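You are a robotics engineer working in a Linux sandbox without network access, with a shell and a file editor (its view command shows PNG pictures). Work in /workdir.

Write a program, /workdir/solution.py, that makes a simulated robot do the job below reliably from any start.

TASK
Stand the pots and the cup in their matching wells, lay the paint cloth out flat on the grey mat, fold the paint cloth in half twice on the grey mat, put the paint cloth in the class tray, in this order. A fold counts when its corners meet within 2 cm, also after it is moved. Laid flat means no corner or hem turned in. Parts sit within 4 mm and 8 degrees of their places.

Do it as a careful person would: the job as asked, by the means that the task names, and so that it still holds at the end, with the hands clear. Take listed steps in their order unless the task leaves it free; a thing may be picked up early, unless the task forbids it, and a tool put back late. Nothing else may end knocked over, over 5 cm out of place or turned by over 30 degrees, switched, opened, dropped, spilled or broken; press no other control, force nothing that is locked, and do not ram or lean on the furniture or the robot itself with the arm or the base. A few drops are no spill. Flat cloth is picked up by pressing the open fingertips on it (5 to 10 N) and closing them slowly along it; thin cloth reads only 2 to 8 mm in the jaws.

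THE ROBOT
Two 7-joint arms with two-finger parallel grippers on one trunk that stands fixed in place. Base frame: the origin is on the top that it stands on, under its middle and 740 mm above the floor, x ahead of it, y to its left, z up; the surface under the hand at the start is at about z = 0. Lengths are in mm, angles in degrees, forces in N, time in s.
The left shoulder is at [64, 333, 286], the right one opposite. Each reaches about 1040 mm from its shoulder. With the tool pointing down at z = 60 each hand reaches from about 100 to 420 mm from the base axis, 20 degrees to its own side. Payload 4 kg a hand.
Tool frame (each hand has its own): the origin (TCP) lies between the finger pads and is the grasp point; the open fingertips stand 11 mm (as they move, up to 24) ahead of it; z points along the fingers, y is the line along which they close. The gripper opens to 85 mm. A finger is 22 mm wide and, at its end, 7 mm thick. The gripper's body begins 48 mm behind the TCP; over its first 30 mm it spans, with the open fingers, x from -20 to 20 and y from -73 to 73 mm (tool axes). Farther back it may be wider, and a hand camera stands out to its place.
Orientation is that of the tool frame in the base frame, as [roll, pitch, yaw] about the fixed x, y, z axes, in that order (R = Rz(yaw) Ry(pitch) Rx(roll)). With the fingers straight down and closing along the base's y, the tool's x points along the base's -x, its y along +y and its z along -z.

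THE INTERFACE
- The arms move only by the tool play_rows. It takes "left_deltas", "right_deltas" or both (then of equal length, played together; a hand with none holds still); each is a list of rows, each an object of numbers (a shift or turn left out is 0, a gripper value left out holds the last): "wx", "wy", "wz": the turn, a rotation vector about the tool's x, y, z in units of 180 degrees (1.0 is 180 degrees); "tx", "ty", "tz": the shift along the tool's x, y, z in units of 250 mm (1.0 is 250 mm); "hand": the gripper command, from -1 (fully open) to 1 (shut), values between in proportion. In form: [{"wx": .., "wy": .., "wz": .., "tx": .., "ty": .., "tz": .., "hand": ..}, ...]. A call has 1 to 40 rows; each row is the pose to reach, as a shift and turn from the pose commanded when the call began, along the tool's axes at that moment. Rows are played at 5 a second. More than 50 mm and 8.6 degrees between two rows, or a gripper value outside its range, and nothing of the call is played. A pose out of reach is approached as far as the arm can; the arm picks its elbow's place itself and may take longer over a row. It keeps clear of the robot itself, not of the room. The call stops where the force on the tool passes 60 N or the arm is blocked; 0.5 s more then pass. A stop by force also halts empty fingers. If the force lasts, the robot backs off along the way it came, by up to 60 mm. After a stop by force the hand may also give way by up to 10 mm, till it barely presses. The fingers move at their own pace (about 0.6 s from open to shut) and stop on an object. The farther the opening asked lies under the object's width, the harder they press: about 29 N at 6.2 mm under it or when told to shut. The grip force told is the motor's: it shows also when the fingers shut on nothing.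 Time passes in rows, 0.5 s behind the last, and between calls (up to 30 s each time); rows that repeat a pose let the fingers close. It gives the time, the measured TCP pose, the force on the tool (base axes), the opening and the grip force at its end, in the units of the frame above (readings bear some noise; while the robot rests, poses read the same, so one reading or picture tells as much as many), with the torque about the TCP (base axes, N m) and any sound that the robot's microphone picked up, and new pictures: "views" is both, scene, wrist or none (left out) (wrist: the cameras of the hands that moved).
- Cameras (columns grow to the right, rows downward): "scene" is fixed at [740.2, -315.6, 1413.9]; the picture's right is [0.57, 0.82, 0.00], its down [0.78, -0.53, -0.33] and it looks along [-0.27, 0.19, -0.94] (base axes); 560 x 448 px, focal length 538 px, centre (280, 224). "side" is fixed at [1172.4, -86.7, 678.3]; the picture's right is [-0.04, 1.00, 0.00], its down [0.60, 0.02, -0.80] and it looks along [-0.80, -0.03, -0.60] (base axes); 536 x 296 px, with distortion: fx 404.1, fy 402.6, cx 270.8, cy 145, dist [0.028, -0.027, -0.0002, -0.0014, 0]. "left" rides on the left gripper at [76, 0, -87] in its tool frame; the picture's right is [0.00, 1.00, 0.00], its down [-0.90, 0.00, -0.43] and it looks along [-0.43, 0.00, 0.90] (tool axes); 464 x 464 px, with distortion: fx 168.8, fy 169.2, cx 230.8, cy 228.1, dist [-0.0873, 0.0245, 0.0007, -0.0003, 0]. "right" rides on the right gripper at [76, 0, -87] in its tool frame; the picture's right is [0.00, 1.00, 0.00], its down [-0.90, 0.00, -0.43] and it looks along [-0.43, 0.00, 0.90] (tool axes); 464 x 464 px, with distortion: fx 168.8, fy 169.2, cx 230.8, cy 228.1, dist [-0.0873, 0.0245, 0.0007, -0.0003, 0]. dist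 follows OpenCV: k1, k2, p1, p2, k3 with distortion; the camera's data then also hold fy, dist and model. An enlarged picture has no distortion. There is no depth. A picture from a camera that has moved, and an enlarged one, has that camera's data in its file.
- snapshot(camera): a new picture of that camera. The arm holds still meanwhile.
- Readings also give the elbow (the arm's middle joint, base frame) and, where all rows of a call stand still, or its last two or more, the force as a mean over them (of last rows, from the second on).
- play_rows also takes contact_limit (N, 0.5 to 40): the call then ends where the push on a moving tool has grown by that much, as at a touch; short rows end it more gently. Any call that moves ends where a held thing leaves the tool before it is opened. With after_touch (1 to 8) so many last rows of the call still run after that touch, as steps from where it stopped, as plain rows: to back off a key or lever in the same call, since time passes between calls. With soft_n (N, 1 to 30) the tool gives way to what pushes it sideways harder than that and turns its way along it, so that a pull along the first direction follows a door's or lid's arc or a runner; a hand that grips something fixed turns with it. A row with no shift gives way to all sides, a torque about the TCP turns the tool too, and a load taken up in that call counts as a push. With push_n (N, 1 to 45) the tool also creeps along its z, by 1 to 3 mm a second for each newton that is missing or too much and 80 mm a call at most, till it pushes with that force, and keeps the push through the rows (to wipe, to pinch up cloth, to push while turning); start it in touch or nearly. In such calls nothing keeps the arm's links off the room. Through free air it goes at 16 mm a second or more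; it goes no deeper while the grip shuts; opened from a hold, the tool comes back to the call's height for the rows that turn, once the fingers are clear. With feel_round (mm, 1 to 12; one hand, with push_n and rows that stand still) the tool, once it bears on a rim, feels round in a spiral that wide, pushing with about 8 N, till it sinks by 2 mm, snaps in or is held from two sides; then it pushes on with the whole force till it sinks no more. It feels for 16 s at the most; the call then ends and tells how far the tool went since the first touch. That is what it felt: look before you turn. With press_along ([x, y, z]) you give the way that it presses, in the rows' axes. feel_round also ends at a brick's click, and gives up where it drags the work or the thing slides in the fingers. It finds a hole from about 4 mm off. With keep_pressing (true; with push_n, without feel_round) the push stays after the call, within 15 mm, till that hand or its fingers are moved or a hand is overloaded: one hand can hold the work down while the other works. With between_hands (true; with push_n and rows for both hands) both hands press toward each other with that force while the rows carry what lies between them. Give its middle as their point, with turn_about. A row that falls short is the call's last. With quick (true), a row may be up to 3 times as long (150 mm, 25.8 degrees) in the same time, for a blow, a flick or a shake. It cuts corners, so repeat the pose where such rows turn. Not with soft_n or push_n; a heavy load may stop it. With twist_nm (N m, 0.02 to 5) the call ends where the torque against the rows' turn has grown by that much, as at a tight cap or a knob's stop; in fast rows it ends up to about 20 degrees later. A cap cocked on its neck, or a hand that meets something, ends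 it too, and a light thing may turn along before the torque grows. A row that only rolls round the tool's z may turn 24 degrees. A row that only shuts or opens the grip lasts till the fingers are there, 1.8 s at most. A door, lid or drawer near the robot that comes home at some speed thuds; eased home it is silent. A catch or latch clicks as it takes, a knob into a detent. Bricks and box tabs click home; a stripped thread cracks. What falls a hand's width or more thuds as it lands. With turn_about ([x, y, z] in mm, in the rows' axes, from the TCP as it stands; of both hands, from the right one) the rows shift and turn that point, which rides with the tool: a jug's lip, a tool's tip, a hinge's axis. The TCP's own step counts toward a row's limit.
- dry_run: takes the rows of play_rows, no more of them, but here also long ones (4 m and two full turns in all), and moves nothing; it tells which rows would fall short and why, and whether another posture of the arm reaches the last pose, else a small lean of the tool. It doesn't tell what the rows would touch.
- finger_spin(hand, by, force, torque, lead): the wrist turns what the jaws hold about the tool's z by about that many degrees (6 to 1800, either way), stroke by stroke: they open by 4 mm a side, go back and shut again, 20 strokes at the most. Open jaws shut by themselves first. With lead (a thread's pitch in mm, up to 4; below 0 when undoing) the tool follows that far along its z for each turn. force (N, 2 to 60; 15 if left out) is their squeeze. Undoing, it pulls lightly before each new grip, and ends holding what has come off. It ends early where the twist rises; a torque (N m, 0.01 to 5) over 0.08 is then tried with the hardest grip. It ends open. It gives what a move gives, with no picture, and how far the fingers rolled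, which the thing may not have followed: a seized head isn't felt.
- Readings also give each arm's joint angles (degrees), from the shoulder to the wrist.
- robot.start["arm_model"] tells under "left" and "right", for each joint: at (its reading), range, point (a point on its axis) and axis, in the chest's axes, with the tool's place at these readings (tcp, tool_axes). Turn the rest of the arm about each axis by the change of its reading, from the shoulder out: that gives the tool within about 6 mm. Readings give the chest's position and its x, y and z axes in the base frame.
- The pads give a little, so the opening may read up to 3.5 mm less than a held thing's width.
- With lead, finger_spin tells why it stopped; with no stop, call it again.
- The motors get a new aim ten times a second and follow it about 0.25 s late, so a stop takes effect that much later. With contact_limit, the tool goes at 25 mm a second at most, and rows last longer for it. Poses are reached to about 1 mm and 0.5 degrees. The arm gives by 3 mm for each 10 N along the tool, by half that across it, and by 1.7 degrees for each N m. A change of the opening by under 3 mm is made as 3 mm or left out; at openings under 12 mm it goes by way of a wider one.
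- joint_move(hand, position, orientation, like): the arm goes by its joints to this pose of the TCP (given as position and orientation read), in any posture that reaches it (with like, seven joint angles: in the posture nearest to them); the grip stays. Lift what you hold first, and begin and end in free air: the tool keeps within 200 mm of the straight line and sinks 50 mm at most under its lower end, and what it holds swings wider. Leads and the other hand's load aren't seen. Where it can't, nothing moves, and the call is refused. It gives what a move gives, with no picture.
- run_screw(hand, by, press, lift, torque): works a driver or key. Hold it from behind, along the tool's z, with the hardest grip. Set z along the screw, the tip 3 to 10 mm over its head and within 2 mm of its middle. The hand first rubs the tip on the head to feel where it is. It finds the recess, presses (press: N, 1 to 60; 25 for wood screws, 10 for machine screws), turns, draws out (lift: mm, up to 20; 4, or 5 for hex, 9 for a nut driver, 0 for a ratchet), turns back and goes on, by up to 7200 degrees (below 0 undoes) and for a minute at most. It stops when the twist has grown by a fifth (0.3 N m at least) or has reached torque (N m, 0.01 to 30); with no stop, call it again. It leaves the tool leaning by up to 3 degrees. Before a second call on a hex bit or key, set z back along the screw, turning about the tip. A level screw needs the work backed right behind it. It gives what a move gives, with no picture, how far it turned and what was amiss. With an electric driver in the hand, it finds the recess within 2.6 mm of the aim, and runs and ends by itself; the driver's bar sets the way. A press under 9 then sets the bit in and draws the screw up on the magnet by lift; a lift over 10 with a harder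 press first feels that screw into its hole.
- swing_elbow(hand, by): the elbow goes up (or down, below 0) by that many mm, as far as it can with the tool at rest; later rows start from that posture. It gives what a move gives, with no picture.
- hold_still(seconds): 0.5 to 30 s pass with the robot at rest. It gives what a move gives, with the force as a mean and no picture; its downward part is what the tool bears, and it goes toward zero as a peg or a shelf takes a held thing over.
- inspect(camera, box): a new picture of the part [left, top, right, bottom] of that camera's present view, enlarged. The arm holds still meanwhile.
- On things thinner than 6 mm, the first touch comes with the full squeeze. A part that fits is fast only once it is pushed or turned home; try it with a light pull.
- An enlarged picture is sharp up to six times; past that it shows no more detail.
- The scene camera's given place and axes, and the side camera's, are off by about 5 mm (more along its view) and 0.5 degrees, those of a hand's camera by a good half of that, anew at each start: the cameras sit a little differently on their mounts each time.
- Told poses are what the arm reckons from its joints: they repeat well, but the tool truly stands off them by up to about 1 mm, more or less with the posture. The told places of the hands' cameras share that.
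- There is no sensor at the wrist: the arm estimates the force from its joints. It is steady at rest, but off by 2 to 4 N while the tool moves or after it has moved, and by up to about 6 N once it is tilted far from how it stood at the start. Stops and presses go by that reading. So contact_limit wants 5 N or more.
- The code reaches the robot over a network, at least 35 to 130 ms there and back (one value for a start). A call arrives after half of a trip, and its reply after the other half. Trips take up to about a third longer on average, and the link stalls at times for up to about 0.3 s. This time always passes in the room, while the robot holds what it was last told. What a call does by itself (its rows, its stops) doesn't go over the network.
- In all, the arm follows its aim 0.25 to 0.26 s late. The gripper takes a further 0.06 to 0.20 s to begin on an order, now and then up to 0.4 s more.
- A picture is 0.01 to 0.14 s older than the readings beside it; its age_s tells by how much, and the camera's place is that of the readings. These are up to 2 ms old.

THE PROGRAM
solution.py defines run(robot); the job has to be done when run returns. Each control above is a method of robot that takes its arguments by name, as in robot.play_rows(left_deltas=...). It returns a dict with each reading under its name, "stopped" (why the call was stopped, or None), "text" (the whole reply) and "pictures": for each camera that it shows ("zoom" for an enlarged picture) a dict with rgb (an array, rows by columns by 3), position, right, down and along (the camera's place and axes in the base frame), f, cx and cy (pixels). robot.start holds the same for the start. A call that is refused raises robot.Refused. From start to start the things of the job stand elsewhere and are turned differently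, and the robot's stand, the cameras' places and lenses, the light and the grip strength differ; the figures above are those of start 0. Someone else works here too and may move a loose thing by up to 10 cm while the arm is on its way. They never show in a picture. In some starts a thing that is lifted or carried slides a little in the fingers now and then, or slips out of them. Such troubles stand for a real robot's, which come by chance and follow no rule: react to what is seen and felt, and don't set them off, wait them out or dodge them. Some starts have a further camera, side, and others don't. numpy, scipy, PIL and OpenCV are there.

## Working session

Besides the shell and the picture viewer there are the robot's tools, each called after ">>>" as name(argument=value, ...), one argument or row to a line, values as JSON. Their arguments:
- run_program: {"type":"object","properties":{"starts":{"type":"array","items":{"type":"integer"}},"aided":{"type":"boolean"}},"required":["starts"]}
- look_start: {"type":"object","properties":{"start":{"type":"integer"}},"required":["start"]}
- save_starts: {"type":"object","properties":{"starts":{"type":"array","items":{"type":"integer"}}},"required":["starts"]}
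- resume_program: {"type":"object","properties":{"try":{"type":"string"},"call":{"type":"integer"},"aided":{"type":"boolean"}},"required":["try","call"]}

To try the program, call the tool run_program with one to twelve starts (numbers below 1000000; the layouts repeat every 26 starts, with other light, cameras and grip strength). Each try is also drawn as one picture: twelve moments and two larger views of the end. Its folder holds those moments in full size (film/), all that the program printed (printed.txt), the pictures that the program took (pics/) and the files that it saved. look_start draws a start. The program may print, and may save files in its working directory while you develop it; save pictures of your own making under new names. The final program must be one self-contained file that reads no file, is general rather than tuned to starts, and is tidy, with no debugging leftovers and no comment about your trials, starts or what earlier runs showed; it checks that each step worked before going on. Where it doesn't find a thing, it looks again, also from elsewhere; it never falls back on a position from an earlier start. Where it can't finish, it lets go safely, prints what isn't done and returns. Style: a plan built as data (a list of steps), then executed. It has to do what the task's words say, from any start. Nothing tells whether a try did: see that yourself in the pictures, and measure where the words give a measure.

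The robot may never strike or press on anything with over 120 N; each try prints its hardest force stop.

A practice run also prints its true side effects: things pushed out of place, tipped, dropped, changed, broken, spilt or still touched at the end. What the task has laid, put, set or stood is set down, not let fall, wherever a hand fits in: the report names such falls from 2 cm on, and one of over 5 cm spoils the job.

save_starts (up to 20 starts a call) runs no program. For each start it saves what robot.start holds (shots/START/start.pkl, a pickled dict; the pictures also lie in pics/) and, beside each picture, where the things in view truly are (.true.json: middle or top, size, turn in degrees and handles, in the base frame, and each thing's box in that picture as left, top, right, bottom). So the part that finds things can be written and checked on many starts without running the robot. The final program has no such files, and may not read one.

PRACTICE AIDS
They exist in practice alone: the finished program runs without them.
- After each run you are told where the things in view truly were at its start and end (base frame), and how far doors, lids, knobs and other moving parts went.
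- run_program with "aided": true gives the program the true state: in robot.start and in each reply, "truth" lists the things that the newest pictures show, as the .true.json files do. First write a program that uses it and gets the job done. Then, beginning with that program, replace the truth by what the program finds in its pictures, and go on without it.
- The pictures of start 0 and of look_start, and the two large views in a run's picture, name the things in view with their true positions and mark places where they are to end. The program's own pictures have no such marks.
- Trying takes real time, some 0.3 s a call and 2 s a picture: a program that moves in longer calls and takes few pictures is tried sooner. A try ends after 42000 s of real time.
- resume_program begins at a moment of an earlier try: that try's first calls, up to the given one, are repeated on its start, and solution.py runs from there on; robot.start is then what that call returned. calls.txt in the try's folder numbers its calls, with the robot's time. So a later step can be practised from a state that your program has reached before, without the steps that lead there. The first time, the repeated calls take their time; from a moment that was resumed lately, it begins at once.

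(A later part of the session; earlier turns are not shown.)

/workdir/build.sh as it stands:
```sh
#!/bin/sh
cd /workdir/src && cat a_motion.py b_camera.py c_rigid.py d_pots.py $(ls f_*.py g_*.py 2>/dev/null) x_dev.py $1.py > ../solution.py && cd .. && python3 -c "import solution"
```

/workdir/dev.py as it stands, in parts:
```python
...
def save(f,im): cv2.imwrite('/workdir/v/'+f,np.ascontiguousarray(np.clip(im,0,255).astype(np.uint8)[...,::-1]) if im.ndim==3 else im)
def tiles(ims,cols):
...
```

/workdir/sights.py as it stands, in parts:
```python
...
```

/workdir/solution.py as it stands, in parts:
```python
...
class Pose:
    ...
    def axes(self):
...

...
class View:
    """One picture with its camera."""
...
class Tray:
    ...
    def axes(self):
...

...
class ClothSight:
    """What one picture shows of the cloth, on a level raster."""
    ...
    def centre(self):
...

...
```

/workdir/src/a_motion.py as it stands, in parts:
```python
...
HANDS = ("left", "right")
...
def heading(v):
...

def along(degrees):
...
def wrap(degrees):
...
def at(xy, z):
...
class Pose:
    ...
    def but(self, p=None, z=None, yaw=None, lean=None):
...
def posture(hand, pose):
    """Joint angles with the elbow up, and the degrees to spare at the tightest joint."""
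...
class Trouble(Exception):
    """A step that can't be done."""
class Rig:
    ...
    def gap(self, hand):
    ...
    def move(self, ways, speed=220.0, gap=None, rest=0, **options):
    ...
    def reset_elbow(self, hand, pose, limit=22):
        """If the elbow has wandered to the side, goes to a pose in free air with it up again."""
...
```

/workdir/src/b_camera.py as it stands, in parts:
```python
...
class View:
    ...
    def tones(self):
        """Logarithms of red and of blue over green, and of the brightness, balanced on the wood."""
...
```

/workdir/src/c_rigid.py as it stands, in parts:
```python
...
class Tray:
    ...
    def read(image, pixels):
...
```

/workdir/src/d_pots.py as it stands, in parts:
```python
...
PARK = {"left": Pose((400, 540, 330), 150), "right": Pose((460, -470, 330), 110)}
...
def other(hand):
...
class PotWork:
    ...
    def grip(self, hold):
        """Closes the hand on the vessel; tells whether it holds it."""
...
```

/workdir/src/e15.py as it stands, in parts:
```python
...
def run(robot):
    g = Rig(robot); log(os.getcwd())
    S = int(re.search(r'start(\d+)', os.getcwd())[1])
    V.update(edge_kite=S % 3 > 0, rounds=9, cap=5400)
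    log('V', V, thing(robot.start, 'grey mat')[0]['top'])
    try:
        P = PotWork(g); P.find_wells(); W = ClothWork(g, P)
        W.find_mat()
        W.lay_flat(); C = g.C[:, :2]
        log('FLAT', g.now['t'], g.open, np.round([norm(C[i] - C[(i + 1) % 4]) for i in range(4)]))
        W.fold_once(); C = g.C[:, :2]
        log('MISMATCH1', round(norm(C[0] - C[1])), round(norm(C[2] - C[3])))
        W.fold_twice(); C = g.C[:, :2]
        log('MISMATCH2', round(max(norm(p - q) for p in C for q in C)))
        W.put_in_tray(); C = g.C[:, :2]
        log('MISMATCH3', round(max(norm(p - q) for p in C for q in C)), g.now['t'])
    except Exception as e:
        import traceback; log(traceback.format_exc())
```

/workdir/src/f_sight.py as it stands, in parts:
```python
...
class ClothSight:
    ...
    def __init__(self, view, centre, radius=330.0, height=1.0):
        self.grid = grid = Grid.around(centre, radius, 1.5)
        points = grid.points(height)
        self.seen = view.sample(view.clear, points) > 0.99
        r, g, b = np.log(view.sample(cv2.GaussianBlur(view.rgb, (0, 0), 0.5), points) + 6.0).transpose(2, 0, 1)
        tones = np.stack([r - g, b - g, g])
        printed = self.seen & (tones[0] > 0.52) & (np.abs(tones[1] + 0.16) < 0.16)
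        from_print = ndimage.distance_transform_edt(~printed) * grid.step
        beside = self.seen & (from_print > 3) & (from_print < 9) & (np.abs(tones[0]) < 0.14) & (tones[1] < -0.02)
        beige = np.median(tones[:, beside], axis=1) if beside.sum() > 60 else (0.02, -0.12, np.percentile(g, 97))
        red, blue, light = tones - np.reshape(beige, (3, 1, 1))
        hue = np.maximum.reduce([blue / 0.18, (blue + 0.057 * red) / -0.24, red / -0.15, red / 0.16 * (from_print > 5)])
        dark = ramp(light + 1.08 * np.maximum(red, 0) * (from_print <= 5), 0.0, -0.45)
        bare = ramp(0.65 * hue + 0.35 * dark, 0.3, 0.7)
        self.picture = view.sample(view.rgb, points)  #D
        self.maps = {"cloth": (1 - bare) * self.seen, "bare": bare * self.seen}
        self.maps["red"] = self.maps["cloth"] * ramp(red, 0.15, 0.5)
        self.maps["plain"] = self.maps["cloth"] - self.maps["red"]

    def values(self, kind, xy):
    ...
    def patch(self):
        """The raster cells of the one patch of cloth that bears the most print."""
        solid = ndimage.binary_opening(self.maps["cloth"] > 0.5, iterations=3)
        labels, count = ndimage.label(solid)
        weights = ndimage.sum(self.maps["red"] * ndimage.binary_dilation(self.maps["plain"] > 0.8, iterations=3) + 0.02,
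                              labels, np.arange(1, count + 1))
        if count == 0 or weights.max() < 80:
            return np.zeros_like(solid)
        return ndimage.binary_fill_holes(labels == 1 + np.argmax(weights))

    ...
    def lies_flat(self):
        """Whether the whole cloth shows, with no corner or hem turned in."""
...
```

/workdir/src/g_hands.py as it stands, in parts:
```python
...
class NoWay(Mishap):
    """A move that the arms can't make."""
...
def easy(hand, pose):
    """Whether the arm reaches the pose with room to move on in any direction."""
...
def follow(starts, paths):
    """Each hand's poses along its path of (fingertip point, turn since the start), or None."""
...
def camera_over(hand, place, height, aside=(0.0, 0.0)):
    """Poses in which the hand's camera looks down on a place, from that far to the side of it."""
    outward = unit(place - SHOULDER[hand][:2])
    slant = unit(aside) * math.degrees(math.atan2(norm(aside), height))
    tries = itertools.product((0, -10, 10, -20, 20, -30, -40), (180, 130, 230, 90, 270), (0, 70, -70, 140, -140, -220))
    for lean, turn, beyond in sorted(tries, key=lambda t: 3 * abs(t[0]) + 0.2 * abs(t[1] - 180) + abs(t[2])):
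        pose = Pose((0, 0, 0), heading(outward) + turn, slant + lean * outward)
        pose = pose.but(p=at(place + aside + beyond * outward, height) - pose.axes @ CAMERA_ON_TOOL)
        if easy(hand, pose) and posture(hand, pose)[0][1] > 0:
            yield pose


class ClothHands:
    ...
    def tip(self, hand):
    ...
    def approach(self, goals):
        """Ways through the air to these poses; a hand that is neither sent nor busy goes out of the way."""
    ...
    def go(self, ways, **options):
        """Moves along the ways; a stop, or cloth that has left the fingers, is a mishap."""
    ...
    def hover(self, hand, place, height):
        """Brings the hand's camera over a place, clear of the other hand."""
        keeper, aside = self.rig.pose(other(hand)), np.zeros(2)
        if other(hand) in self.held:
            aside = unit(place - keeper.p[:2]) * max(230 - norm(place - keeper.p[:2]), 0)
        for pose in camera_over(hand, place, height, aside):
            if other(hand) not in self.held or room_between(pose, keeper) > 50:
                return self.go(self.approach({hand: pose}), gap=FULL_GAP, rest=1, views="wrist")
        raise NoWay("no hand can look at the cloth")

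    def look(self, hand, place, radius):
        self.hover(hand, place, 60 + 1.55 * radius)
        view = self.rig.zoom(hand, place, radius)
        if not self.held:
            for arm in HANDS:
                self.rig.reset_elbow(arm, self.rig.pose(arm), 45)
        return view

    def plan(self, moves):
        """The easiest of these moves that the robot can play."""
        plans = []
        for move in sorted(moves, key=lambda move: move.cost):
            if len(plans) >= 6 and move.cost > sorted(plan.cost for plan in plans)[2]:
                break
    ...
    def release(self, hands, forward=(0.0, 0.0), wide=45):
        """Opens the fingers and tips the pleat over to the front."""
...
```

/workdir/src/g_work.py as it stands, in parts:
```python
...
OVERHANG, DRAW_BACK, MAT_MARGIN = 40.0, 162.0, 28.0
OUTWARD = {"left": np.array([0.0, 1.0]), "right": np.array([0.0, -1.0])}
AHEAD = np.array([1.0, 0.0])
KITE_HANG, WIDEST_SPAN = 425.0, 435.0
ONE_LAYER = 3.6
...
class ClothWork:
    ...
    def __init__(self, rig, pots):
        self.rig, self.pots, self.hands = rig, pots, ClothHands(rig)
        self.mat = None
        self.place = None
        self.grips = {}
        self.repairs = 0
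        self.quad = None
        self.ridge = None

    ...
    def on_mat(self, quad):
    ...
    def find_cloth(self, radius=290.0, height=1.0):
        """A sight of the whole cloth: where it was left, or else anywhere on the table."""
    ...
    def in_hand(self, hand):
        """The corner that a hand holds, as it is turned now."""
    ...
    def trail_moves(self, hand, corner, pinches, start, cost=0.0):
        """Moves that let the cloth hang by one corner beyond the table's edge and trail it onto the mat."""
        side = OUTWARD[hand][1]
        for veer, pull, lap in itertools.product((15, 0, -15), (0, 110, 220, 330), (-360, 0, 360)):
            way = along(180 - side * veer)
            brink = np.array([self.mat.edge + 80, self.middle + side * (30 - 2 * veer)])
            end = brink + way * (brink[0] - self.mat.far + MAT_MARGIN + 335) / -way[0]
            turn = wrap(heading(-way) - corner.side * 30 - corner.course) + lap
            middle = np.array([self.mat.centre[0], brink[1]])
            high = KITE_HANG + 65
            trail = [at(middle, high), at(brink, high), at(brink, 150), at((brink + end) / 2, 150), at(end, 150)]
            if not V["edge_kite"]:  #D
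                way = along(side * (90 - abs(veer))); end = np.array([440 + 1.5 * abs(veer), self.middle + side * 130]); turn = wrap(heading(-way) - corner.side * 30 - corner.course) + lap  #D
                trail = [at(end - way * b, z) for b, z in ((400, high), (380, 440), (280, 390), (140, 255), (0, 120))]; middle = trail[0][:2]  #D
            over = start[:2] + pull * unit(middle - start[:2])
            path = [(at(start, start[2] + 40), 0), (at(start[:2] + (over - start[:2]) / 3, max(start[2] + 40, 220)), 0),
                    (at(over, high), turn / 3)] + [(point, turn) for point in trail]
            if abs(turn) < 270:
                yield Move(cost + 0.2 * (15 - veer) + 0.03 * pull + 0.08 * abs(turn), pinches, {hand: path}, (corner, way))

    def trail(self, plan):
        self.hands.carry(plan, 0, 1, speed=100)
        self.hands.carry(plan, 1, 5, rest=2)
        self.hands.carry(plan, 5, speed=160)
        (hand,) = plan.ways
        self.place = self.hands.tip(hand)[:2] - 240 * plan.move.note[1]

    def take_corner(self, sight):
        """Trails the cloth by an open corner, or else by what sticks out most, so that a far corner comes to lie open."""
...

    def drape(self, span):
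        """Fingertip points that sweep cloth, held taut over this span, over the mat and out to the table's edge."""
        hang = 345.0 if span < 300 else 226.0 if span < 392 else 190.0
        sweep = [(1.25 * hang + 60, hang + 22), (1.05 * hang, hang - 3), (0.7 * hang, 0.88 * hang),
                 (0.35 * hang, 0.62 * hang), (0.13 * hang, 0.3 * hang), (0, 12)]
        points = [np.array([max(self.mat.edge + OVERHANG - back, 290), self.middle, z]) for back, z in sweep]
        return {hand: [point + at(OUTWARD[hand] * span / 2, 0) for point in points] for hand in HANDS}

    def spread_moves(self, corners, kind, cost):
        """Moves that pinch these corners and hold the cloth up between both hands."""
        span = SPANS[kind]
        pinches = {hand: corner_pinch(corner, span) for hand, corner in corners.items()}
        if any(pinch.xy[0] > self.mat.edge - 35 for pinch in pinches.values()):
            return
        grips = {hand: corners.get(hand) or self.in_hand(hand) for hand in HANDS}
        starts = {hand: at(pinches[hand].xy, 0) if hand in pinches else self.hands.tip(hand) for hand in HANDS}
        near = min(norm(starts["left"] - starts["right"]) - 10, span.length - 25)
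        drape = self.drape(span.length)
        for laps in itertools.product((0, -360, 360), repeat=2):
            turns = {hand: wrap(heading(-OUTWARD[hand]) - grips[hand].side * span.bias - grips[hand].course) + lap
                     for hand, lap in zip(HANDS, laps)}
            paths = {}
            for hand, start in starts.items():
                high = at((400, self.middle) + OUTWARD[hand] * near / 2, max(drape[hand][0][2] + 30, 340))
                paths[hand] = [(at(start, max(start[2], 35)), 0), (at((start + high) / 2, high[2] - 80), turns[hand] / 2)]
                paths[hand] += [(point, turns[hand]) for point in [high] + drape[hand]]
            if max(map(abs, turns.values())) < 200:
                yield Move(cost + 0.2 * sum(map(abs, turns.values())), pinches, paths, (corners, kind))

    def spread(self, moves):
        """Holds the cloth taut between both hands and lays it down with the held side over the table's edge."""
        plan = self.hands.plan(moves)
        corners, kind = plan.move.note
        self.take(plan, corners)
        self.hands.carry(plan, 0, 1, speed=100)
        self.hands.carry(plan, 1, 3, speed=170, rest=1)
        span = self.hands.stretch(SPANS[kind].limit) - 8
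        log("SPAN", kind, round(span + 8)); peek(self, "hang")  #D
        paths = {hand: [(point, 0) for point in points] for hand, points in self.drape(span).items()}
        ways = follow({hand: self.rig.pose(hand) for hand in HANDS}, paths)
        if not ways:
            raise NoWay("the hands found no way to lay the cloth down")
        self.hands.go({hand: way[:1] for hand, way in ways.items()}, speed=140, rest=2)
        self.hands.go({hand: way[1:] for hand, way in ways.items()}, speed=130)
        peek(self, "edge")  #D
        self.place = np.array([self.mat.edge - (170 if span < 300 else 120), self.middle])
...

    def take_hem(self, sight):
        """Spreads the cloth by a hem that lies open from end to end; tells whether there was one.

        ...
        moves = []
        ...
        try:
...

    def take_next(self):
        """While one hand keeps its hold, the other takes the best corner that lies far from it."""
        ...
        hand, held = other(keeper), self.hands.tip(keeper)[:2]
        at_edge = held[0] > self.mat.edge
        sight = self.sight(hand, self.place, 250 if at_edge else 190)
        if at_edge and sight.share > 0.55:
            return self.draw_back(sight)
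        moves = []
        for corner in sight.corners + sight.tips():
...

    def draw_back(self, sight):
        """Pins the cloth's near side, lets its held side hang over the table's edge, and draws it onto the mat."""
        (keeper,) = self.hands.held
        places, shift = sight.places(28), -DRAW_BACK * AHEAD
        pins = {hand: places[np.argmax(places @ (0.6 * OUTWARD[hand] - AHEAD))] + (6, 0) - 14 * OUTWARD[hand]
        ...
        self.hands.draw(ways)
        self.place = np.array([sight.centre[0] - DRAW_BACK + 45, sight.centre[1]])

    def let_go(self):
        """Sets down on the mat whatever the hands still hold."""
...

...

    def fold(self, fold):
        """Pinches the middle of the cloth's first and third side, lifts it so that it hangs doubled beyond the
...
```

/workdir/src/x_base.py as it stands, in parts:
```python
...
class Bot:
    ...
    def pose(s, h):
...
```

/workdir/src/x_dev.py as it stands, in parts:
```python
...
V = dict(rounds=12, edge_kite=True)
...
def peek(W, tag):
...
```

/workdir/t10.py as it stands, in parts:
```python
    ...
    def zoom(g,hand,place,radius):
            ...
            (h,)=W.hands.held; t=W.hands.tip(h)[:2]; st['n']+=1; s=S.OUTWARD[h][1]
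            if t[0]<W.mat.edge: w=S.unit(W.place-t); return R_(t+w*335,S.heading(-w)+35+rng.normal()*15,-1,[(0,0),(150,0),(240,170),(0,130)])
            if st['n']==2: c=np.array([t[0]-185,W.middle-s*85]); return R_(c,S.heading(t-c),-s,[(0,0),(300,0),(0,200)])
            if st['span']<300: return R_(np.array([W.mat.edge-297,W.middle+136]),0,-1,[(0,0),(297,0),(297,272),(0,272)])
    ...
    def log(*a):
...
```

```bash
cd /workdir && CROP=1 SZ=310 COLS=5 python3 sights.py 026 5:2,5 8:2 25:2,4 13:2 22:2 23:2 10:2,9 && for s in 5 8 25 13 22 23 10; do grep -E "^SIGHT 2" runs/026_start$s/log.txt | cut -c1-200; done
```

```text
SIGHT 2 right 68.9 ('[[419,126,1],[666,104,1],[592,137,1],[275,155,135]]', 0.42) []
SIGHT 2 right 61.7 ('[[413,180,1],[675,164,1],[583,98,1],[276,155,132]]', 0.42) []
SIGHT 2 right 68.7 ('[[375,89,3],[612,64,1],[530,114,1],[218,98,136]]', 0.45) []
SIGHT 2 right 66.2 ('[[420,166,1],[573,160,1],[407,139,5],[261,142,133]]', 0.32) [(1, 3, -1, 1.0, 1.0)]
SIGHT 2 left 73.4 ('[[592,-101,5],[319,-119,1],[210,-115,133],[478,-1,1]]', 0.36) [(0, 4, -1, 0.97, 1.0)]
SIGHT 2 left 67.4 ('[[387,-154,1],[630,32,2],[595,-87,3],[282,-112,115]]', 0.48) [(1, 0, 1, 1.0, 1.0)]
SIGHT 2 right 65.3 ('[[375,105,1],[619,128,2],[534,227,5],[228,105,137]]', 0.41) [(1, 2, -1, 0.99, 1.0), (2, 20, 1, 0.9, 0.0)]
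```

View /workdir/v/a.png

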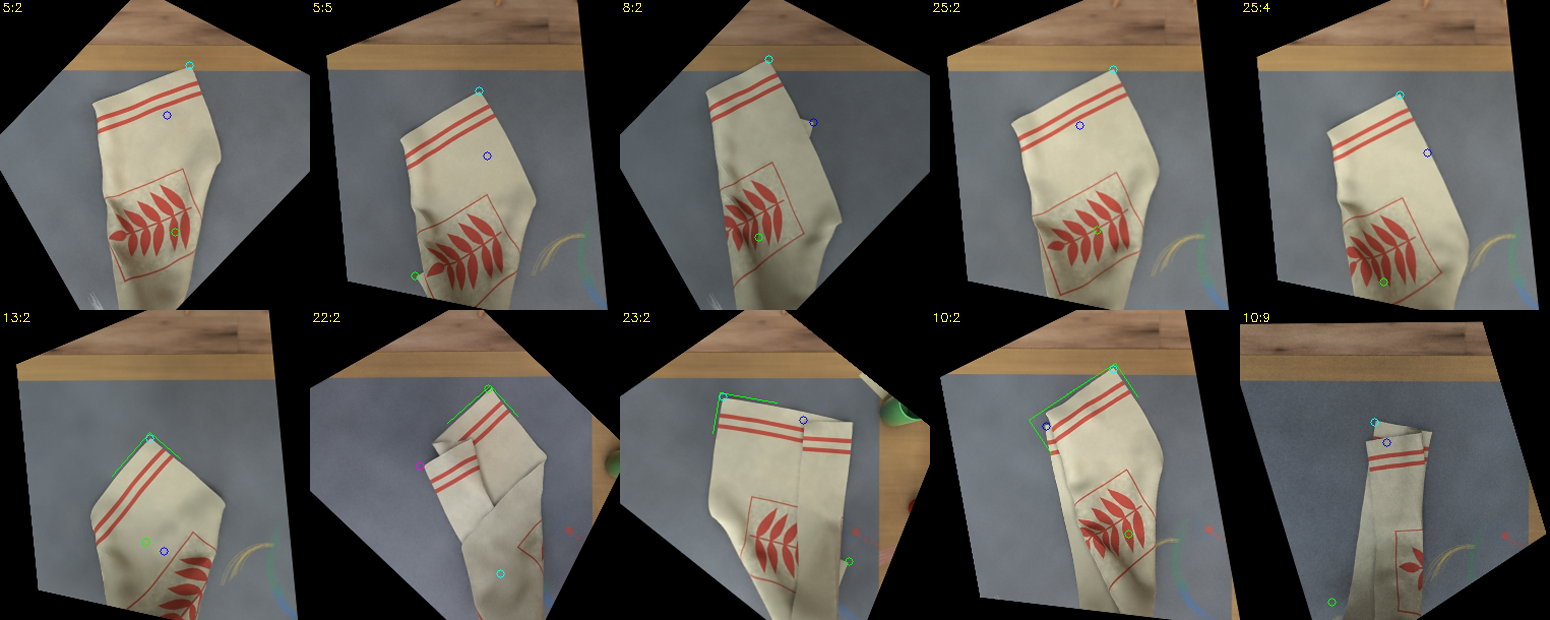

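```bash
cd /workdir && grep -B14 "^SIGHT 2" runs/026_start2/log.txt | cut -c1-200; ls runs/026_start25/pics | head -40 | tr '\n' ' '; cat dev.py
```

```text
     . t=31.5 R130 r:[323.4,-231.4,423.3] F[0,0,0] g85.2 q[124,-5,102,85,2,104,-107] 
     .elbow t=37.0 R150 r:[323.2,-231.2,423.7] F[-3,1,0] g85.2 q[133,-2,116,85,0,104,-103] 
SIGHT 1 right 37.0 ('[[240,-328,1],[128,-376,2],[305,-412,1],[307,-189,1]]', 0.29) []
  plan 101 166 153 (Corner(xy=array([ 308.25506073, -188.93522267]), course=-114.00739548330276, side=0, score=np.float32(0.31056577), tip=1.0), array([-1.0000000e+00,  1.2246468e-16])) {'left': (66, 
   dry: every row is in reach
     . t=44.8 R180 l:[293.2,-226.3,70.1] F[-1,0,-1] g50.4 q[58,54,-19,68,17,60,36] r:[458.4,-470.9,327.8] F[-1,2,0] g50.0 q[118,-24,120,85,20,83,-68] 
     . t=45.8 R189 l:[292.1,-225.0,31.2] F[0,-2,0] g50.4 q[58,57,-18,70,18,56,35] 
     . t=54.7 R314 l:[293.6,-227.7,27.0] F[0,-1,6] g4.4 q[59,58,-18,70,19,55,35] 
PINCH 50.0 {'left': (4.4, 6)}
     . t=55.9 R329 l:[292.1,-226.0,63.5] F[0,-2,-1] g4.0 q[59,55,-18,68,18,60,36] 
     . t=63.1 R408 l:[766.6,208.1,506.8] F[-1,-1,-2] g4.0 q[13,30,9,45,-7,64,-7] 
     . t=69.0 R473 l:[298.1,206.4,173.8] F[1,0,-1] g4.0 q[32,6,5,129,0,45,-27] 
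     . t=74.0 R528 r:[614.9,-87.6,281.6] F[-1,0,0] g85.2 q[175,-59,91,59,69,100,-7] right
       ! right hand out of reach, approached as far as the arm can: row 19 (row 19: joint 1 at its end (1 is at the shoulder); short by 8.0 mm and 2.0 degrees)
SIGHT 2 right 74.0 ('[[425,204,1],[571,208,1],[405,189,4],[269,186,134]]', 0.31) [(1, 5, -1, 1.0, 1.0)]
000_left.json 000_left.png 000_right.json 000_right.png 000_scene.json 000_scene.png 000_side.json 000_side.png 001_left.json 001_left.png 001_right.json 001_right.png 002_left.json 002_left.png 002_right.json 002_right.png 004_right.json 004_right.png 005_right.json 005_right.png 007_right.json 007_right.png 008_right.json 008_right.png 010_scene.json 010_scene.png 011_right.json 011_right.png 012_right.json 012_right.png 014_zoom.json 014_zoom.png 026_right.json 026_right.png 028_zoom.json 028_zoom.png 035_left.json 035_left.png 035_right.json 035_right.png import pickle, json, glob, os, sys
import numpy as np, cv2
def load(*parts):
    ns={}
    src=''.join(open(f'/workdir/src/{p}.py').read() for p in parts)
    exec(compile(src,'parts','exec'),ns); return ns
def shot(i): return pickle.load(open(f'/workdir/shots/{i}/start.pkl','rb'))
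def true(i):
    T={}
    for f in glob.glob(f'/workdir/shots/{i}/pics/*.true.json'):
        for t in json.load(open(f))['things']:
            n=t['name'].split()[0]
            if n=='class': n='tray' if 'centre' in t else 'floor'
            T[n]=t
    return T
def pic(f):
    f=f[:-4] if f.endswith('.png') else f
    d=json.load(open(f+'.json')); d['rgb']=cv2.imread(f+'.png')[...,::-1].copy(); return d
def save(f,im): cv2.imwrite('/workdir/v/'+f,np.ascontiguousarray(np.clip(im,0,255).astype(np.uint8)[...,::-1]) if im.ndim==3 else im)
def tiles(ims,cols):
    H=max(i.shape[0] for i in ims);W=max(i.shape[1] for i in ims)
    M=np.zeros(((len(ims)+cols-1)//cols*H,cols*W,3),np.uint8)
    for k,i in enumerate(ims):
        if i.ndim==2: i=np.dstack([i]*3)
        M[k//cols*H:k//cols*H+i.shape[0],k%cols*W:k%cols*W+i.shape[1]]=np.clip(i,0,255)
    return M
import re
def runviews(run,ns,hand='right',gap=None):
    """wrist views of a run with the mount from its log; .tcp is worked out from the camera"""
    m=np.zeros(6); gaps=[]
    for l in open(f'/workdir/runs/{run}/log.txt'):
        if l.startswith('tray ') and hand=='right': m=np.array(re.findall(r'\[(.*?)\]',l)[2].split(),float)
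        if l.startswith('mount '+hand): m=np.array(re.findall(r'\[(.*?)\]',l)[0].split(),float)
        q=re.search(hand[0]+r':\[(.*?)\] F\[(.*?)\] g([\d.]+)',l)
        if q and l.rstrip().endswith(('right','left')): gaps.append((np.array(q[1].split(','),float),float(q[3]),float(re.search(r't=([\d.]+)',l)[1])))
    out=[]
    for f in sorted(glob.glob(f'/workdir/runs/{run}/pics/*_{hand}.png'))[1:]:
        P=pic(f); d,a=np.array(P['down']),np.array(P['along']); x=-0.9026*d-0.4305*a; z=-0.4305*d+0.9026*a
        tcp=np.array(P['position'])-76*x+87*z
        g=min(gaps,key=lambda g:np.linalg.norm(g[0]-tcp))
        v=ns['View'](P,g[1]).remounted(m); v.name=os.path.basename(f)[:3]; v.tcp=tcp; v.gap=g[1]; v.t=g[2]; out.append(v)
    return out
```

```bash
cd /workdir && grep -E "^     \.|jump" runs/026_start2/log.txt | head -12 | cut -c1-200; cat > t15.py <<'E'
import sys, glob, numpy as np, dev, cv2
import solution as S
S.log=lambda *a:None
ims=[]
for a in sys.argv[2:]:
    s,k=a.split(':'); fs=sorted(glob.glob(f'runs/{sys.argv[1]}_start{s}/pics/*_zoom.png')); v=S.View(dev.pic(fs[int(k)-1]))
    c=v.position+v.axes[2]*0; d=v.axes.T@np.array([(v.rgb.shape[1]/2-v.centre[0])/v.focal[0],(v.rgb.shape[0]/2-v.centre[1])/v.focal[1],1]); c=(v.position-d*v.position[2]/d[2])[:2]
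    C=S.ClothSight(v,c,260); ims+=[C.picture[::-1,::-1],np.dstack([C.maps['red'],C.maps['cloth'],C.patch])[::-1,::-1]*255]
    print(a,[(k.xy.round().tolist(),round(k.score,2),round(k.tip,2)) for k in C.corners])
dev.save('a.png',dev.tiles(ims,4))
E
python3 t15.py 026 25:2 5:2 8:2 2:1
```

```text
     . t=7.8 R32 l:[399.7,540.5,330.1] F[0,-2,-1] g85.2 q[-26,12,8,88,-2,79,64] r:[400.3,-253.6,313.5] F[-1,0,0] g85.2 q[149,-7,135,100,5,75,-105] right left
     . t=10.0 R42 l:[400.1,539.5,330.2] F[-2,-2,-1] g85.2 q[-25,12,8,88,-1,80,64] r:[239.6,-72.3,313.7] F[-3,1,-1] g85.2 q[160,0,109,105,0,75,-101] right left
     . t=14.1 R58 r:[427.2,-162.4,172.5] F[-2,1,0] g85.2 q[164,-30,126,108,29,57,-141] right
     . t=15.3 R64 r:[426.6,-161.8,103.0] F[-2,0,1] g85.2 q[169,-37,132,113,38,47,-148] right
     . t=18.9 R80 r:[351.9,-231.9,102.7] F[-1,1,0] g85.2 q[146,-41,106,130,55,51,-81] right
     . t=22.5 R95 r:[414.0,-314.0,112.8] F[-2,2,1] g85.2 q[130,-62,89,121,65,77,11] right
     . t=25.4 R108 r:[514.2,-14.2,250.2] F[-2,2,0] g85.2 q[175,-56,93,77,58,88,-16] right
     . t=30.6 R126 r:[323.4,-231.4,423.4] F[0,0,0] g85.2 q[124,-5,102,85,2,104,-107] right
     . t=31.5 R130 r:[323.4,-231.4,423.3] F[0,0,0] g85.2 q[124,-5,102,85,2,104,-107] 
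     .elbow t=37.0 R150 r:[323.2,-231.2,423.7] F[-3,1,0] g85.2 q[133,-2,116,85,0,104,-103] 
     . t=44.8 R180 l:[293.2,-226.3,70.1] F[-1,0,-1] g50.4 q[58,54,-19,68,17,60,36] r:[458.4,-470.9,327.8] F[-1,2,0] g50.0 q[118,-24,120,85,20,83,-68] 
     . t=45.8 R189 l:[292.1,-225.0,31.2] F[0,-2,0] g50.4 q[58,57,-18,70,18,56,35] 
25:2 []
5:2 []
8:2 []
2:1 []
```

View /workdir/v/a.png

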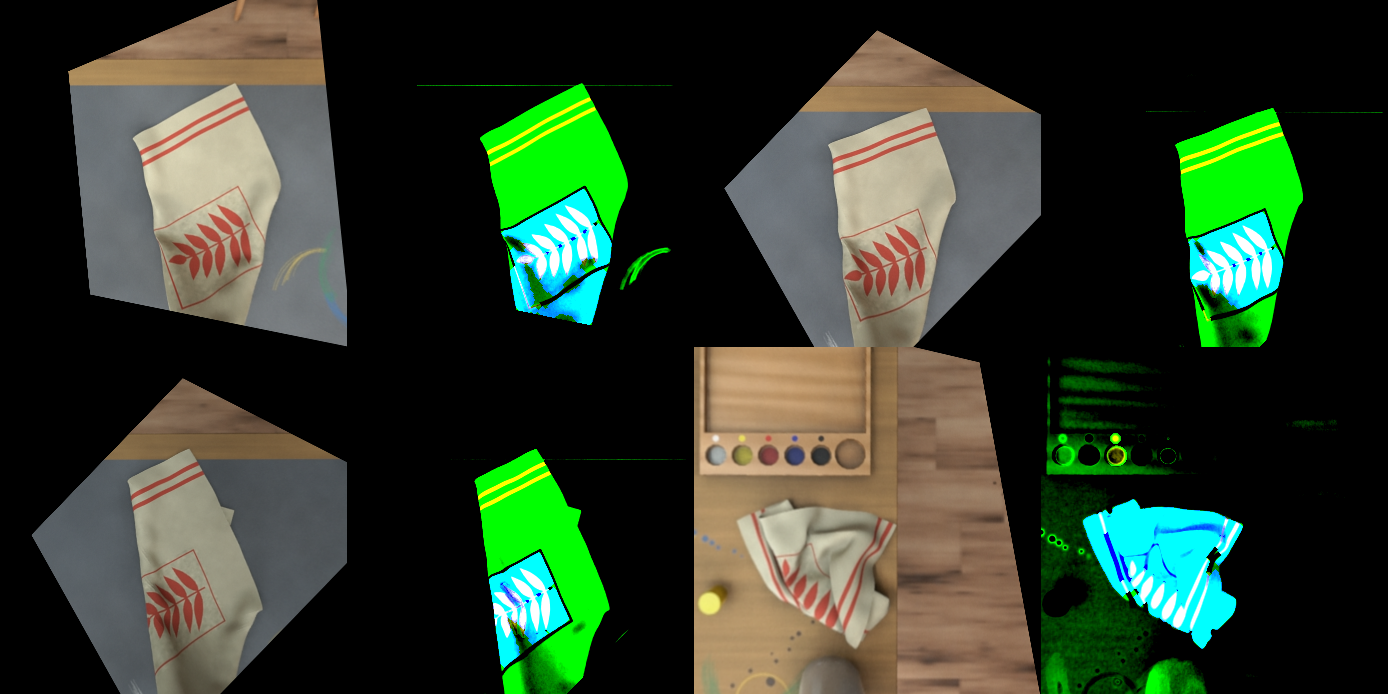

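```bash
cd /workdir && python3 - <<'E'
p='src/f_sight.py'; s=open(p).read()
old=s[s.index('        printed = self.seen &'):s.index('        beige = np.median')]
s=s.replace(old,'''        inked = self.seen & (np.abs(tones[1] + 0.16) < 0.16)
        lines = ndimage.white_tophat(tones[0], 9) > 0.1
        from_bold, from_print = (ndimage.distance_transform_edt(~(inked & printed)) * grid.step
                                 for printed in (tones[0] > 0.52, (tones[0] > 0.52) | lines))
        beside = self.seen & (from_bold > 3) & (from_bold < 9) & (np.abs(tones[0]) < 0.14) & (tones[1] < -0.02)
''')
s=s.replace('''        solid = ndimage.binary_opening(self.maps["cloth"] > 0.5, iterations=3)
''','''        solid = ndimage.binary_opening(self.maps["cloth"] > 0.5, iterations=3)
        solid = ndimage.binary_closing(solid, iterations=2)
''')
open(p,'w').write(s)

p='src/g_hands.py'; s=open(p).read()
s=s.replace('''    tries = itertools.product((0, -10, 10, -20, 20, -30, -40), (180''','''    tries = itertools.product((0, -10, 10, -20, 20, -30, 30, -40), (180''')
s=s.replace("if easy(hand, pose) and posture(hand, pose)[0][1] > 0:\n            yield","if easy(hand, pose) and posture(hand, pose)[0][1] > 8:\n            yield")
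s=s.replace('''        """Brings the hand's camera over a place, clear of the other hand."""
''','''        """Brings the hand's camera over a place, clear of the other hand."""
        self.reset_elbows()
''')
s=s.replace('''        view = self.rig.zoom(hand, place, radius)
        if not self.held:
            for arm in HANDS:
                self.rig.reset_elbow(arm, self.rig.pose(arm), 45)
        return view
''','''        view = self.rig.zoom(hand, place, radius)
        self.reset_elbows()
        return view

    def reset_elbows(self):
        """A free arm whose elbow has wandered far to the side goes out of the way and takes it up again."""
        for hand in set(HANDS) - self.held:
            if abs(self.rig.now[hand + "_joint angles"][2]) > 50:
                self.go(self.approach({hand: PARK[hand]}))
                self.rig.reset_elbow(hand, PARK[hand])
''')
open(p,'w').write(s)

p='src/g_work.py'; s=open(p).read()
old=s[s.index('        for veer, pull, lap in itertools.product((15'):s.index('            over = start[:2] + pull')]
s=s.replace(old,'''        for veer, pull, lap in itertools.product((20, 10, 0), (0, 110, 220, 330), (-360, 0, 360)):
            way = along(180 - side * veer)
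            brink = np.array([self.mat.edge + 80, self.middle - side * 50])
            end = brink + way * (365 + (brink[0] - self.mat.far + 10) / -way[0])
            turn = wrap(heading(-way) - corner.side * 30 - corner.course) + lap
            middle = np.array([self.mat.centre[0], brink[1]])
            high = KITE_HANG + 65
            trail = [at(middle, high), at(brink, high), at(brink, 150), at((brink + end) / 2, 150), at(end, 150)]
''')
s=s.replace("0.2 * (15 - veer)","0.4 * (20 - veer)")
old=s[s.index('    def drape(self, span):'):s.index('    def spread_moves')]
s=s.replace(old,'''    def drape(self, span, keeper=None):
        """Each hand's path that sweeps cloth, held taut over this span, over the mat and out to the table's edge.

        Cloth that lies doubled would slide off the table. So a keeper stays back, and high enough to spare its corner."""
        hang = 345.0 if span < 300 else 226.0 if span < DIAGONAL_SPAN else 190.0
        sweep = [(1.25 * hang + 60, hang + 22), (1.05 * hang, hang - 3), (0.7 * hang, 0.88 * hang),
                 (0.35 * hang, 0.62 * hang), (0.13 * hang, 0.3 * hang), (0, 12)]
        turn = 20 * OUTWARD[keeper][1] if keeper else 0.0
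        offset = along(90 + turn) * span / 2
        end = np.array([self.mat.edge + OVERHANG - abs(offset[0]), self.middle])
        middles = [(end - min(back, end[0] - abs(offset[0]) - 260) * along(turn / 2), z) for back, z in sweep]
        return {hand: [(at(xy + OUTWARD[hand][1] * offset, max(z, 70 * (hand == keeper))), turn) for xy, z in middles]
                for hand in HANDS}

''')
s=s.replace('''                high = at((400, self.middle) + OUTWARD[hand] * near / 2, max(drape[hand][0][2] + 30, 340))
                paths[hand] = [(at(start, max(start[2], 35)), 0), (at((start + high) / 2, high[2] - 80), turns[hand] / 2)]
                paths[hand] += [(point, turns[hand]) for point in [high] + drape[hand]]
''','''                high = at((400, self.middle) + OUTWARD[hand] * near / 2, 400 if span.bias > 45 else 340)
                paths[hand] = [(at(start, max(start[2], 35)), 0), (at((start + high) / 2, high[2] - 80), turns[hand] / 2)]
                paths[hand] += [(point, turns[hand]) for point, _ in [(high, 0)] + drape[hand]]
''')
old=s[s.index('        paths = {hand: [(point, 0) for point in points] for hand, points in self.drape(span).items()}'):s.index('    def take_hem')]
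s=s.replace(old,'''        keeper = max(HANDS, key=lambda hand: self.grips[hand].score)
        doubled = span >= DIAGONAL_SPAN or not all(grip.side for grip in self.grips.values())
        paths = self.drape(span, keeper if doubled else None)
        starts = {hand: self.rig.pose(hand) for hand in HANDS}
        unturned = {hand: [(point, 0) for point, _ in path] for hand, path in paths.items()}
        ways = follow(starts, paths) or follow(starts, unturned)
        if not ways:
            raise NoWay("the hands found no way to lay the cloth down")
        self.hands.go({hand: way[:1] for hand, way in ways.items()}, speed=140, rest=2)
        self.hands.go({hand: way[1:] for hand, way in ways.items()}, speed=130)
        peek(self, "edge")  #D
        self.place = np.array([self.mat.edge - 120 - 50 * (span < 300) - 50 * doubled, self.middle])
        self.hands.release([other(keeper)], AHEAD, 60)
        self.laid = "doubled" if doubled else "open"

''')
s=s.replace("KITE_HANG, WIDEST_SPAN = 425.0, 435.0","KITE_HANG, DIAGONAL_SPAN, WIDEST_SPAN = 425.0, 390.0, 440.0")
s=s.replace('''        self.place = self.hands.tip(hand)[:2] - 240 * plan.move.note[1]
''','''        self.place = self.hands.tip(hand)[:2] - 240 * plan.move.note[1]
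        self.laid = "trailed"
''')
s=s.replace('''        self.grips = {}
''','''        self.laid = None
        self.grips = {}
''')
s=s.replace('''        at_edge = held[0] > self.mat.edge
        sight = self.sight(hand, self.place, 250 if at_edge else 190)
        if at_edge and sight.share > 0.55:
            return self.draw_back(sight)
''','''        sight = self.sight(hand, self.place, 190 if self.laid == "trailed" else 250)
        if self.laid == "open" and sight.share > 0.55:
            return self.draw_back(sight, DRAW_BACK)
        if self.laid == "doubled" and sight.share > 0.75:
            return self.draw_back(sight, 0.6 * DRAW_BACK)
''')
s=s.replace("def draw_back(self, sight):","def draw_back(self, sight, by):").replace("-DRAW_BACK * AHEAD","-by * AHEAD").replace("sight.centre[0] - DRAW_BACK + 45","sight.centre[0] - by + 45")
old=s[s.index('    def let_go(self):'):s.index('    def fold(self, fold):')]
s=s.replace(old,'''    def free_idle_hands(self):
        """Lifts the hands that hold nothing off the table."""
        self.hands.held = {hand for hand in self.hands.held if self.rig.gap(hand) > 0.35}
        self.hands.pinning.clear()
        low = [hand for hand in HANDS if hand not in self.hands.held and self.hands.tip(hand)[2] < 60]
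        if low:
            self.hands.release(low)

    def trail_again(self):
        """Lets the cloth hang from the better hold alone and trails it onto the mat."""
        keeper = max(self.hands.held, key=lambda hand: self.grips[hand].score)
        self.hands.release([other(keeper)])
        self.hands.go(self.hands.approach({}))
        self.trail(self.hands.plan(self.trail_moves(keeper, self.in_hand(keeper), {}, self.hands.tip(keeper))))

    def let_go(self):
        """Sets down on the mat whatever the hands still hold."""
        self.free_idle_hands()
        tips = {hand: self.hands.tip(hand) for hand in self.hands.held}
        if tips:
            aside = self.hands.approach({})
            if aside:
                self.rig.move(aside)
            middle = np.mean(list(tips.values()), axis=0)
            self.place = np.array([self.mat.centre[0] + 20, self.middle])
            high = KITE_HANG if len(tips) == 1 else 260
            stages = [at(middle, max(middle[2], high)), at(self.place + (90, 0), high), at(self.place - (110, 0), 15)]
            ways = follow({hand: self.rig.pose(hand) for hand in tips},
                          {hand: [(stage + at(tip - middle, 0), 0) for stage in stages] for hand, tip in tips.items()})
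            self.rig.move(ways or {hand: self.rig.pose(hand).but(z=60) for hand in tips}, speed=150)
            self.hands.release(list(tips))

    def lay_flat(self):
        """Works the cloth from hold to hold till it is seen to lie flat on the mat."""
        mishaps = 0
        for _ in range(V["rounds"]):
            try:
                if not self.hands.held:
                    sight = self.find_cloth()
                    self.quad = np.array([corner.xy for corner in sight.frame])
                    if sight.lies_flat() and self.on_mat(self.quad):
                        return
                    if not self.take_hem(sight):
                        self.take_corner(sight)
                elif mishaps % 2:
                    mishaps += 1
                    self.trail_again()
                else:
                    self.take_next()
                    mishaps = 0
            except Mishap as mishap:
                log("MISHAP", mishap)  #D
                self.free_idle_hands()
                mishaps += 1
                if mishaps > 1 or not self.hands.held:
                    self.let_go()
                    mishaps = 0
        raise Trouble("the cloth wouldn't lie flat")

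''')
open(p,'w').write(s)
s=open('t10.py').read()
s=s.replace("if t[0]<W.mat.edge: w=","if W.laid=='trailed': w=").replace("t+w*335","t+w*365").replace("c=np.array([t[0]-185,W.middle-s*85])","c=np.array([t[0]-85,W.middle-s*145])")
open('t10.py','w').write(s)
E
sed -i 's/edge_kite=S % 3 > 0, rounds=9, cap=5400/rounds=10, cap=3000/' src/e15.py; ./build.sh e15; python3 t15.py 026 25:2 5:2 8:2 2:1 5:1 8:1 9:1 12:1 13:1 22:1 25:1 23:1 10:1 3:1;  (python3 t10.py 0 1 2 3 7 10 > /tmp/a1.txt 2>&1 & python3 t10.py 19 21 22 23 24 25 > /tmp/a2.txt 2>&1; wait); cat /tmp/a1.txt /tmp/a2.txt | awk '/^=====/{printf "\n%s %s %s %s: ",$2,$3,$4,$5} /^  plan/{printf "%s ",$3} !/^(=====|  plan|FLAT|[0-9]+$)/{print substr($0,1,160)}'
```

```text
25:2 [([619.0, 62.0], 0.98, 1.0), ([534.0, 220.0], 0.96, 1.0)]
5:2 [([669.0, 102.0], 1.0, 1.0), ([613.0, 254.0], 0.98, 1.0)]
8:2 [([675.0, 164.0], 1.0, 1.0), ([625.0, 263.0], 0.93, 0.99)]
2:1 []
5:1 [([142.0, -445.0], 0.75, 1.0), ([278.0, -209.0], 0.78, 0.83)]
8:1 [([292.0, -195.0], 0.76, 0.99), ([156.0, -430.0], 0.73, 1.0)]
9:1 []
12:1 [([164.0, -459.0], 0.65, 1.0)]
13:1 []
22:1 []
25:1 [([76.0, -443.0], 0.57, 1.0)]
23:1 [([317.0, -311.0], 0.68, 1.0)]
10:1 [([260.0, -169.0], 0.83, 0.92)]
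3:1 [([287.0, -168.0], 0.86, 0.95)]

0 [410. 120.] : 28 55 18 12 45 96 91 
1 [410. 170.] : 18 65 21 97 11 110 82 
2 [410. 220.] :    !! out of reach right [ 432. -330.  318.] 360 [-0.  0.] -5 [ -0.   9.   0.  95.   0.  76. 180.]
MISHAP no hand can look at the cloth
MISHAP no hand can look at the cloth
MISHAP no hand can look at the cloth
MISHAP no hand can look at the cloth
MISHAP no hand can look at the cloth
MISHAP no hand can look at the cloth
MISHAP no hand can look at the cloth
MISHAP no hand can look at the cloth
MISHAP no hand can look at the cloth
MISHAP no hand can look at the cloth
Traceback (most recent call last):
  File "/workdir/solution.py", line 1969, in run
    W.lay_flat(); C = g.C[:, :2]
    ~~~~~~~~~~^^
  File "/workdir/solution.py", line 1835, in lay_flat
    raise Tr

3 [410. 170.] : 18 62 21 97 11 110 82 
7 [410. 120.] : 23 54 18 98 12 96 91 
10 [360. 220.] : MISHAP no hand can look at the cloth
MISHAP no hand can look at the cloth
MISHAP no hand can look at the cloth
MISHAP no hand can look at the cloth
MISHAP no hand can look at the cloth
MISHAP no hand can look at the cloth
MISHAP no hand can look at the cloth
MISHAP no hand can look at the cloth
MISHAP no hand can look at the cloth
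MISHAP no hand can look at the cloth
Traceback (most recent call last):
  File "/workdir/solution.py", line 1969, in run
    W.lay_flat(); C = g.C[:, :2]
    ~~~~~~~~~~^^
  File "/workdir/solution.py", line 1835, in lay_flat
    raise Tr

19 [360. 170.] : MISHAP no hand can look at the cloth
MISHAP no hand can look at the cloth
MISHAP no hand can look at the cloth
MISHAP no hand can look at the cloth
MISHAP no hand can look at the cloth
MISHAP no hand can look at the cloth
MISHAP no hand can look at the cloth
MISHAP no hand can look at the cloth
MISHAP no hand can look at the cloth
MISHAP no hand can look at the cloth
Traceback (most recent call last):
  File "/workdir/solution.py", line 1969, in run
    W.lay_flat(); C = g.C[:, :2]
    ~~~~~~~~~~^^
  File "/workdir/solution.py", line 1835, in lay_flat
    raise Tr

21 [410. 220.] : 22 78 29 105 12 111 82 
22 [360. 20.] : 52 25 12 7 43 108 135 
23 [410. 70.] : 40 19 11 172 45 102 114 
24 [360. 170.] :    !! out of reach right [ 378. -390.  320.] 360 [-0.  0.] -16 [-11.   3.   0. 102.  -0.  76. 191.]
   !! out of reach right [ 380. -392.  320.] 353 [-0.  0.] -9 [-11.   3.   0. 101.  -0.  76. 184.]
   !! out of reach right [ 383. -394.  320.] 346 [-0.  0.] -2 [-11.   3.   0. 101.  -0.  76. 177.]
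MISHAP no hand can look at the cloth
MISHAP no hand can look at the cloth
MISHAP no hand can look at the cloth
MISHAP no hand can look at the cloth
MISHAP no hand can look at the cloth
MISHAP no hand can look at the cloth
MISHAP no hand can look at the cloth
MISHAP no hand can look at the cloth
MISHAP no hand can look at the cloth
MISHAP no hand can look at the cloth
Traceback (most recent call last):
  File "/workdir/solution.py", line 1969, in run
    W.lay_flat(); C = g.C[:, :2]
    ~~~~~~~~~~^^
  File "/workdir/solution.py", line 1835, in lay_flat
    raise Tr

25 [360. 120.] : MISHAP no hand can look at the cloth
MISHAP no hand can look at the cloth
MISHAP no hand can look at the cloth
MISHAP no hand can look at the cloth
MISHAP no hand can look at the cloth
MISHAP no hand can look at the cloth
MISHAP no hand can look at the cloth
MISHAP no hand can look at the cloth
MISHAP no hand can look at the cloth
MISHAP no hand can look at the cloth
Traceback (most recent call last):
  File "/workdir/solution.py", line 1969, in run
    W.lay_flat(); C = g.C[:, :2]
    ~~~~~~~~~~^^
  File "/workdir/solution.py", line 1835, in lay_flat
    raise Tr
```

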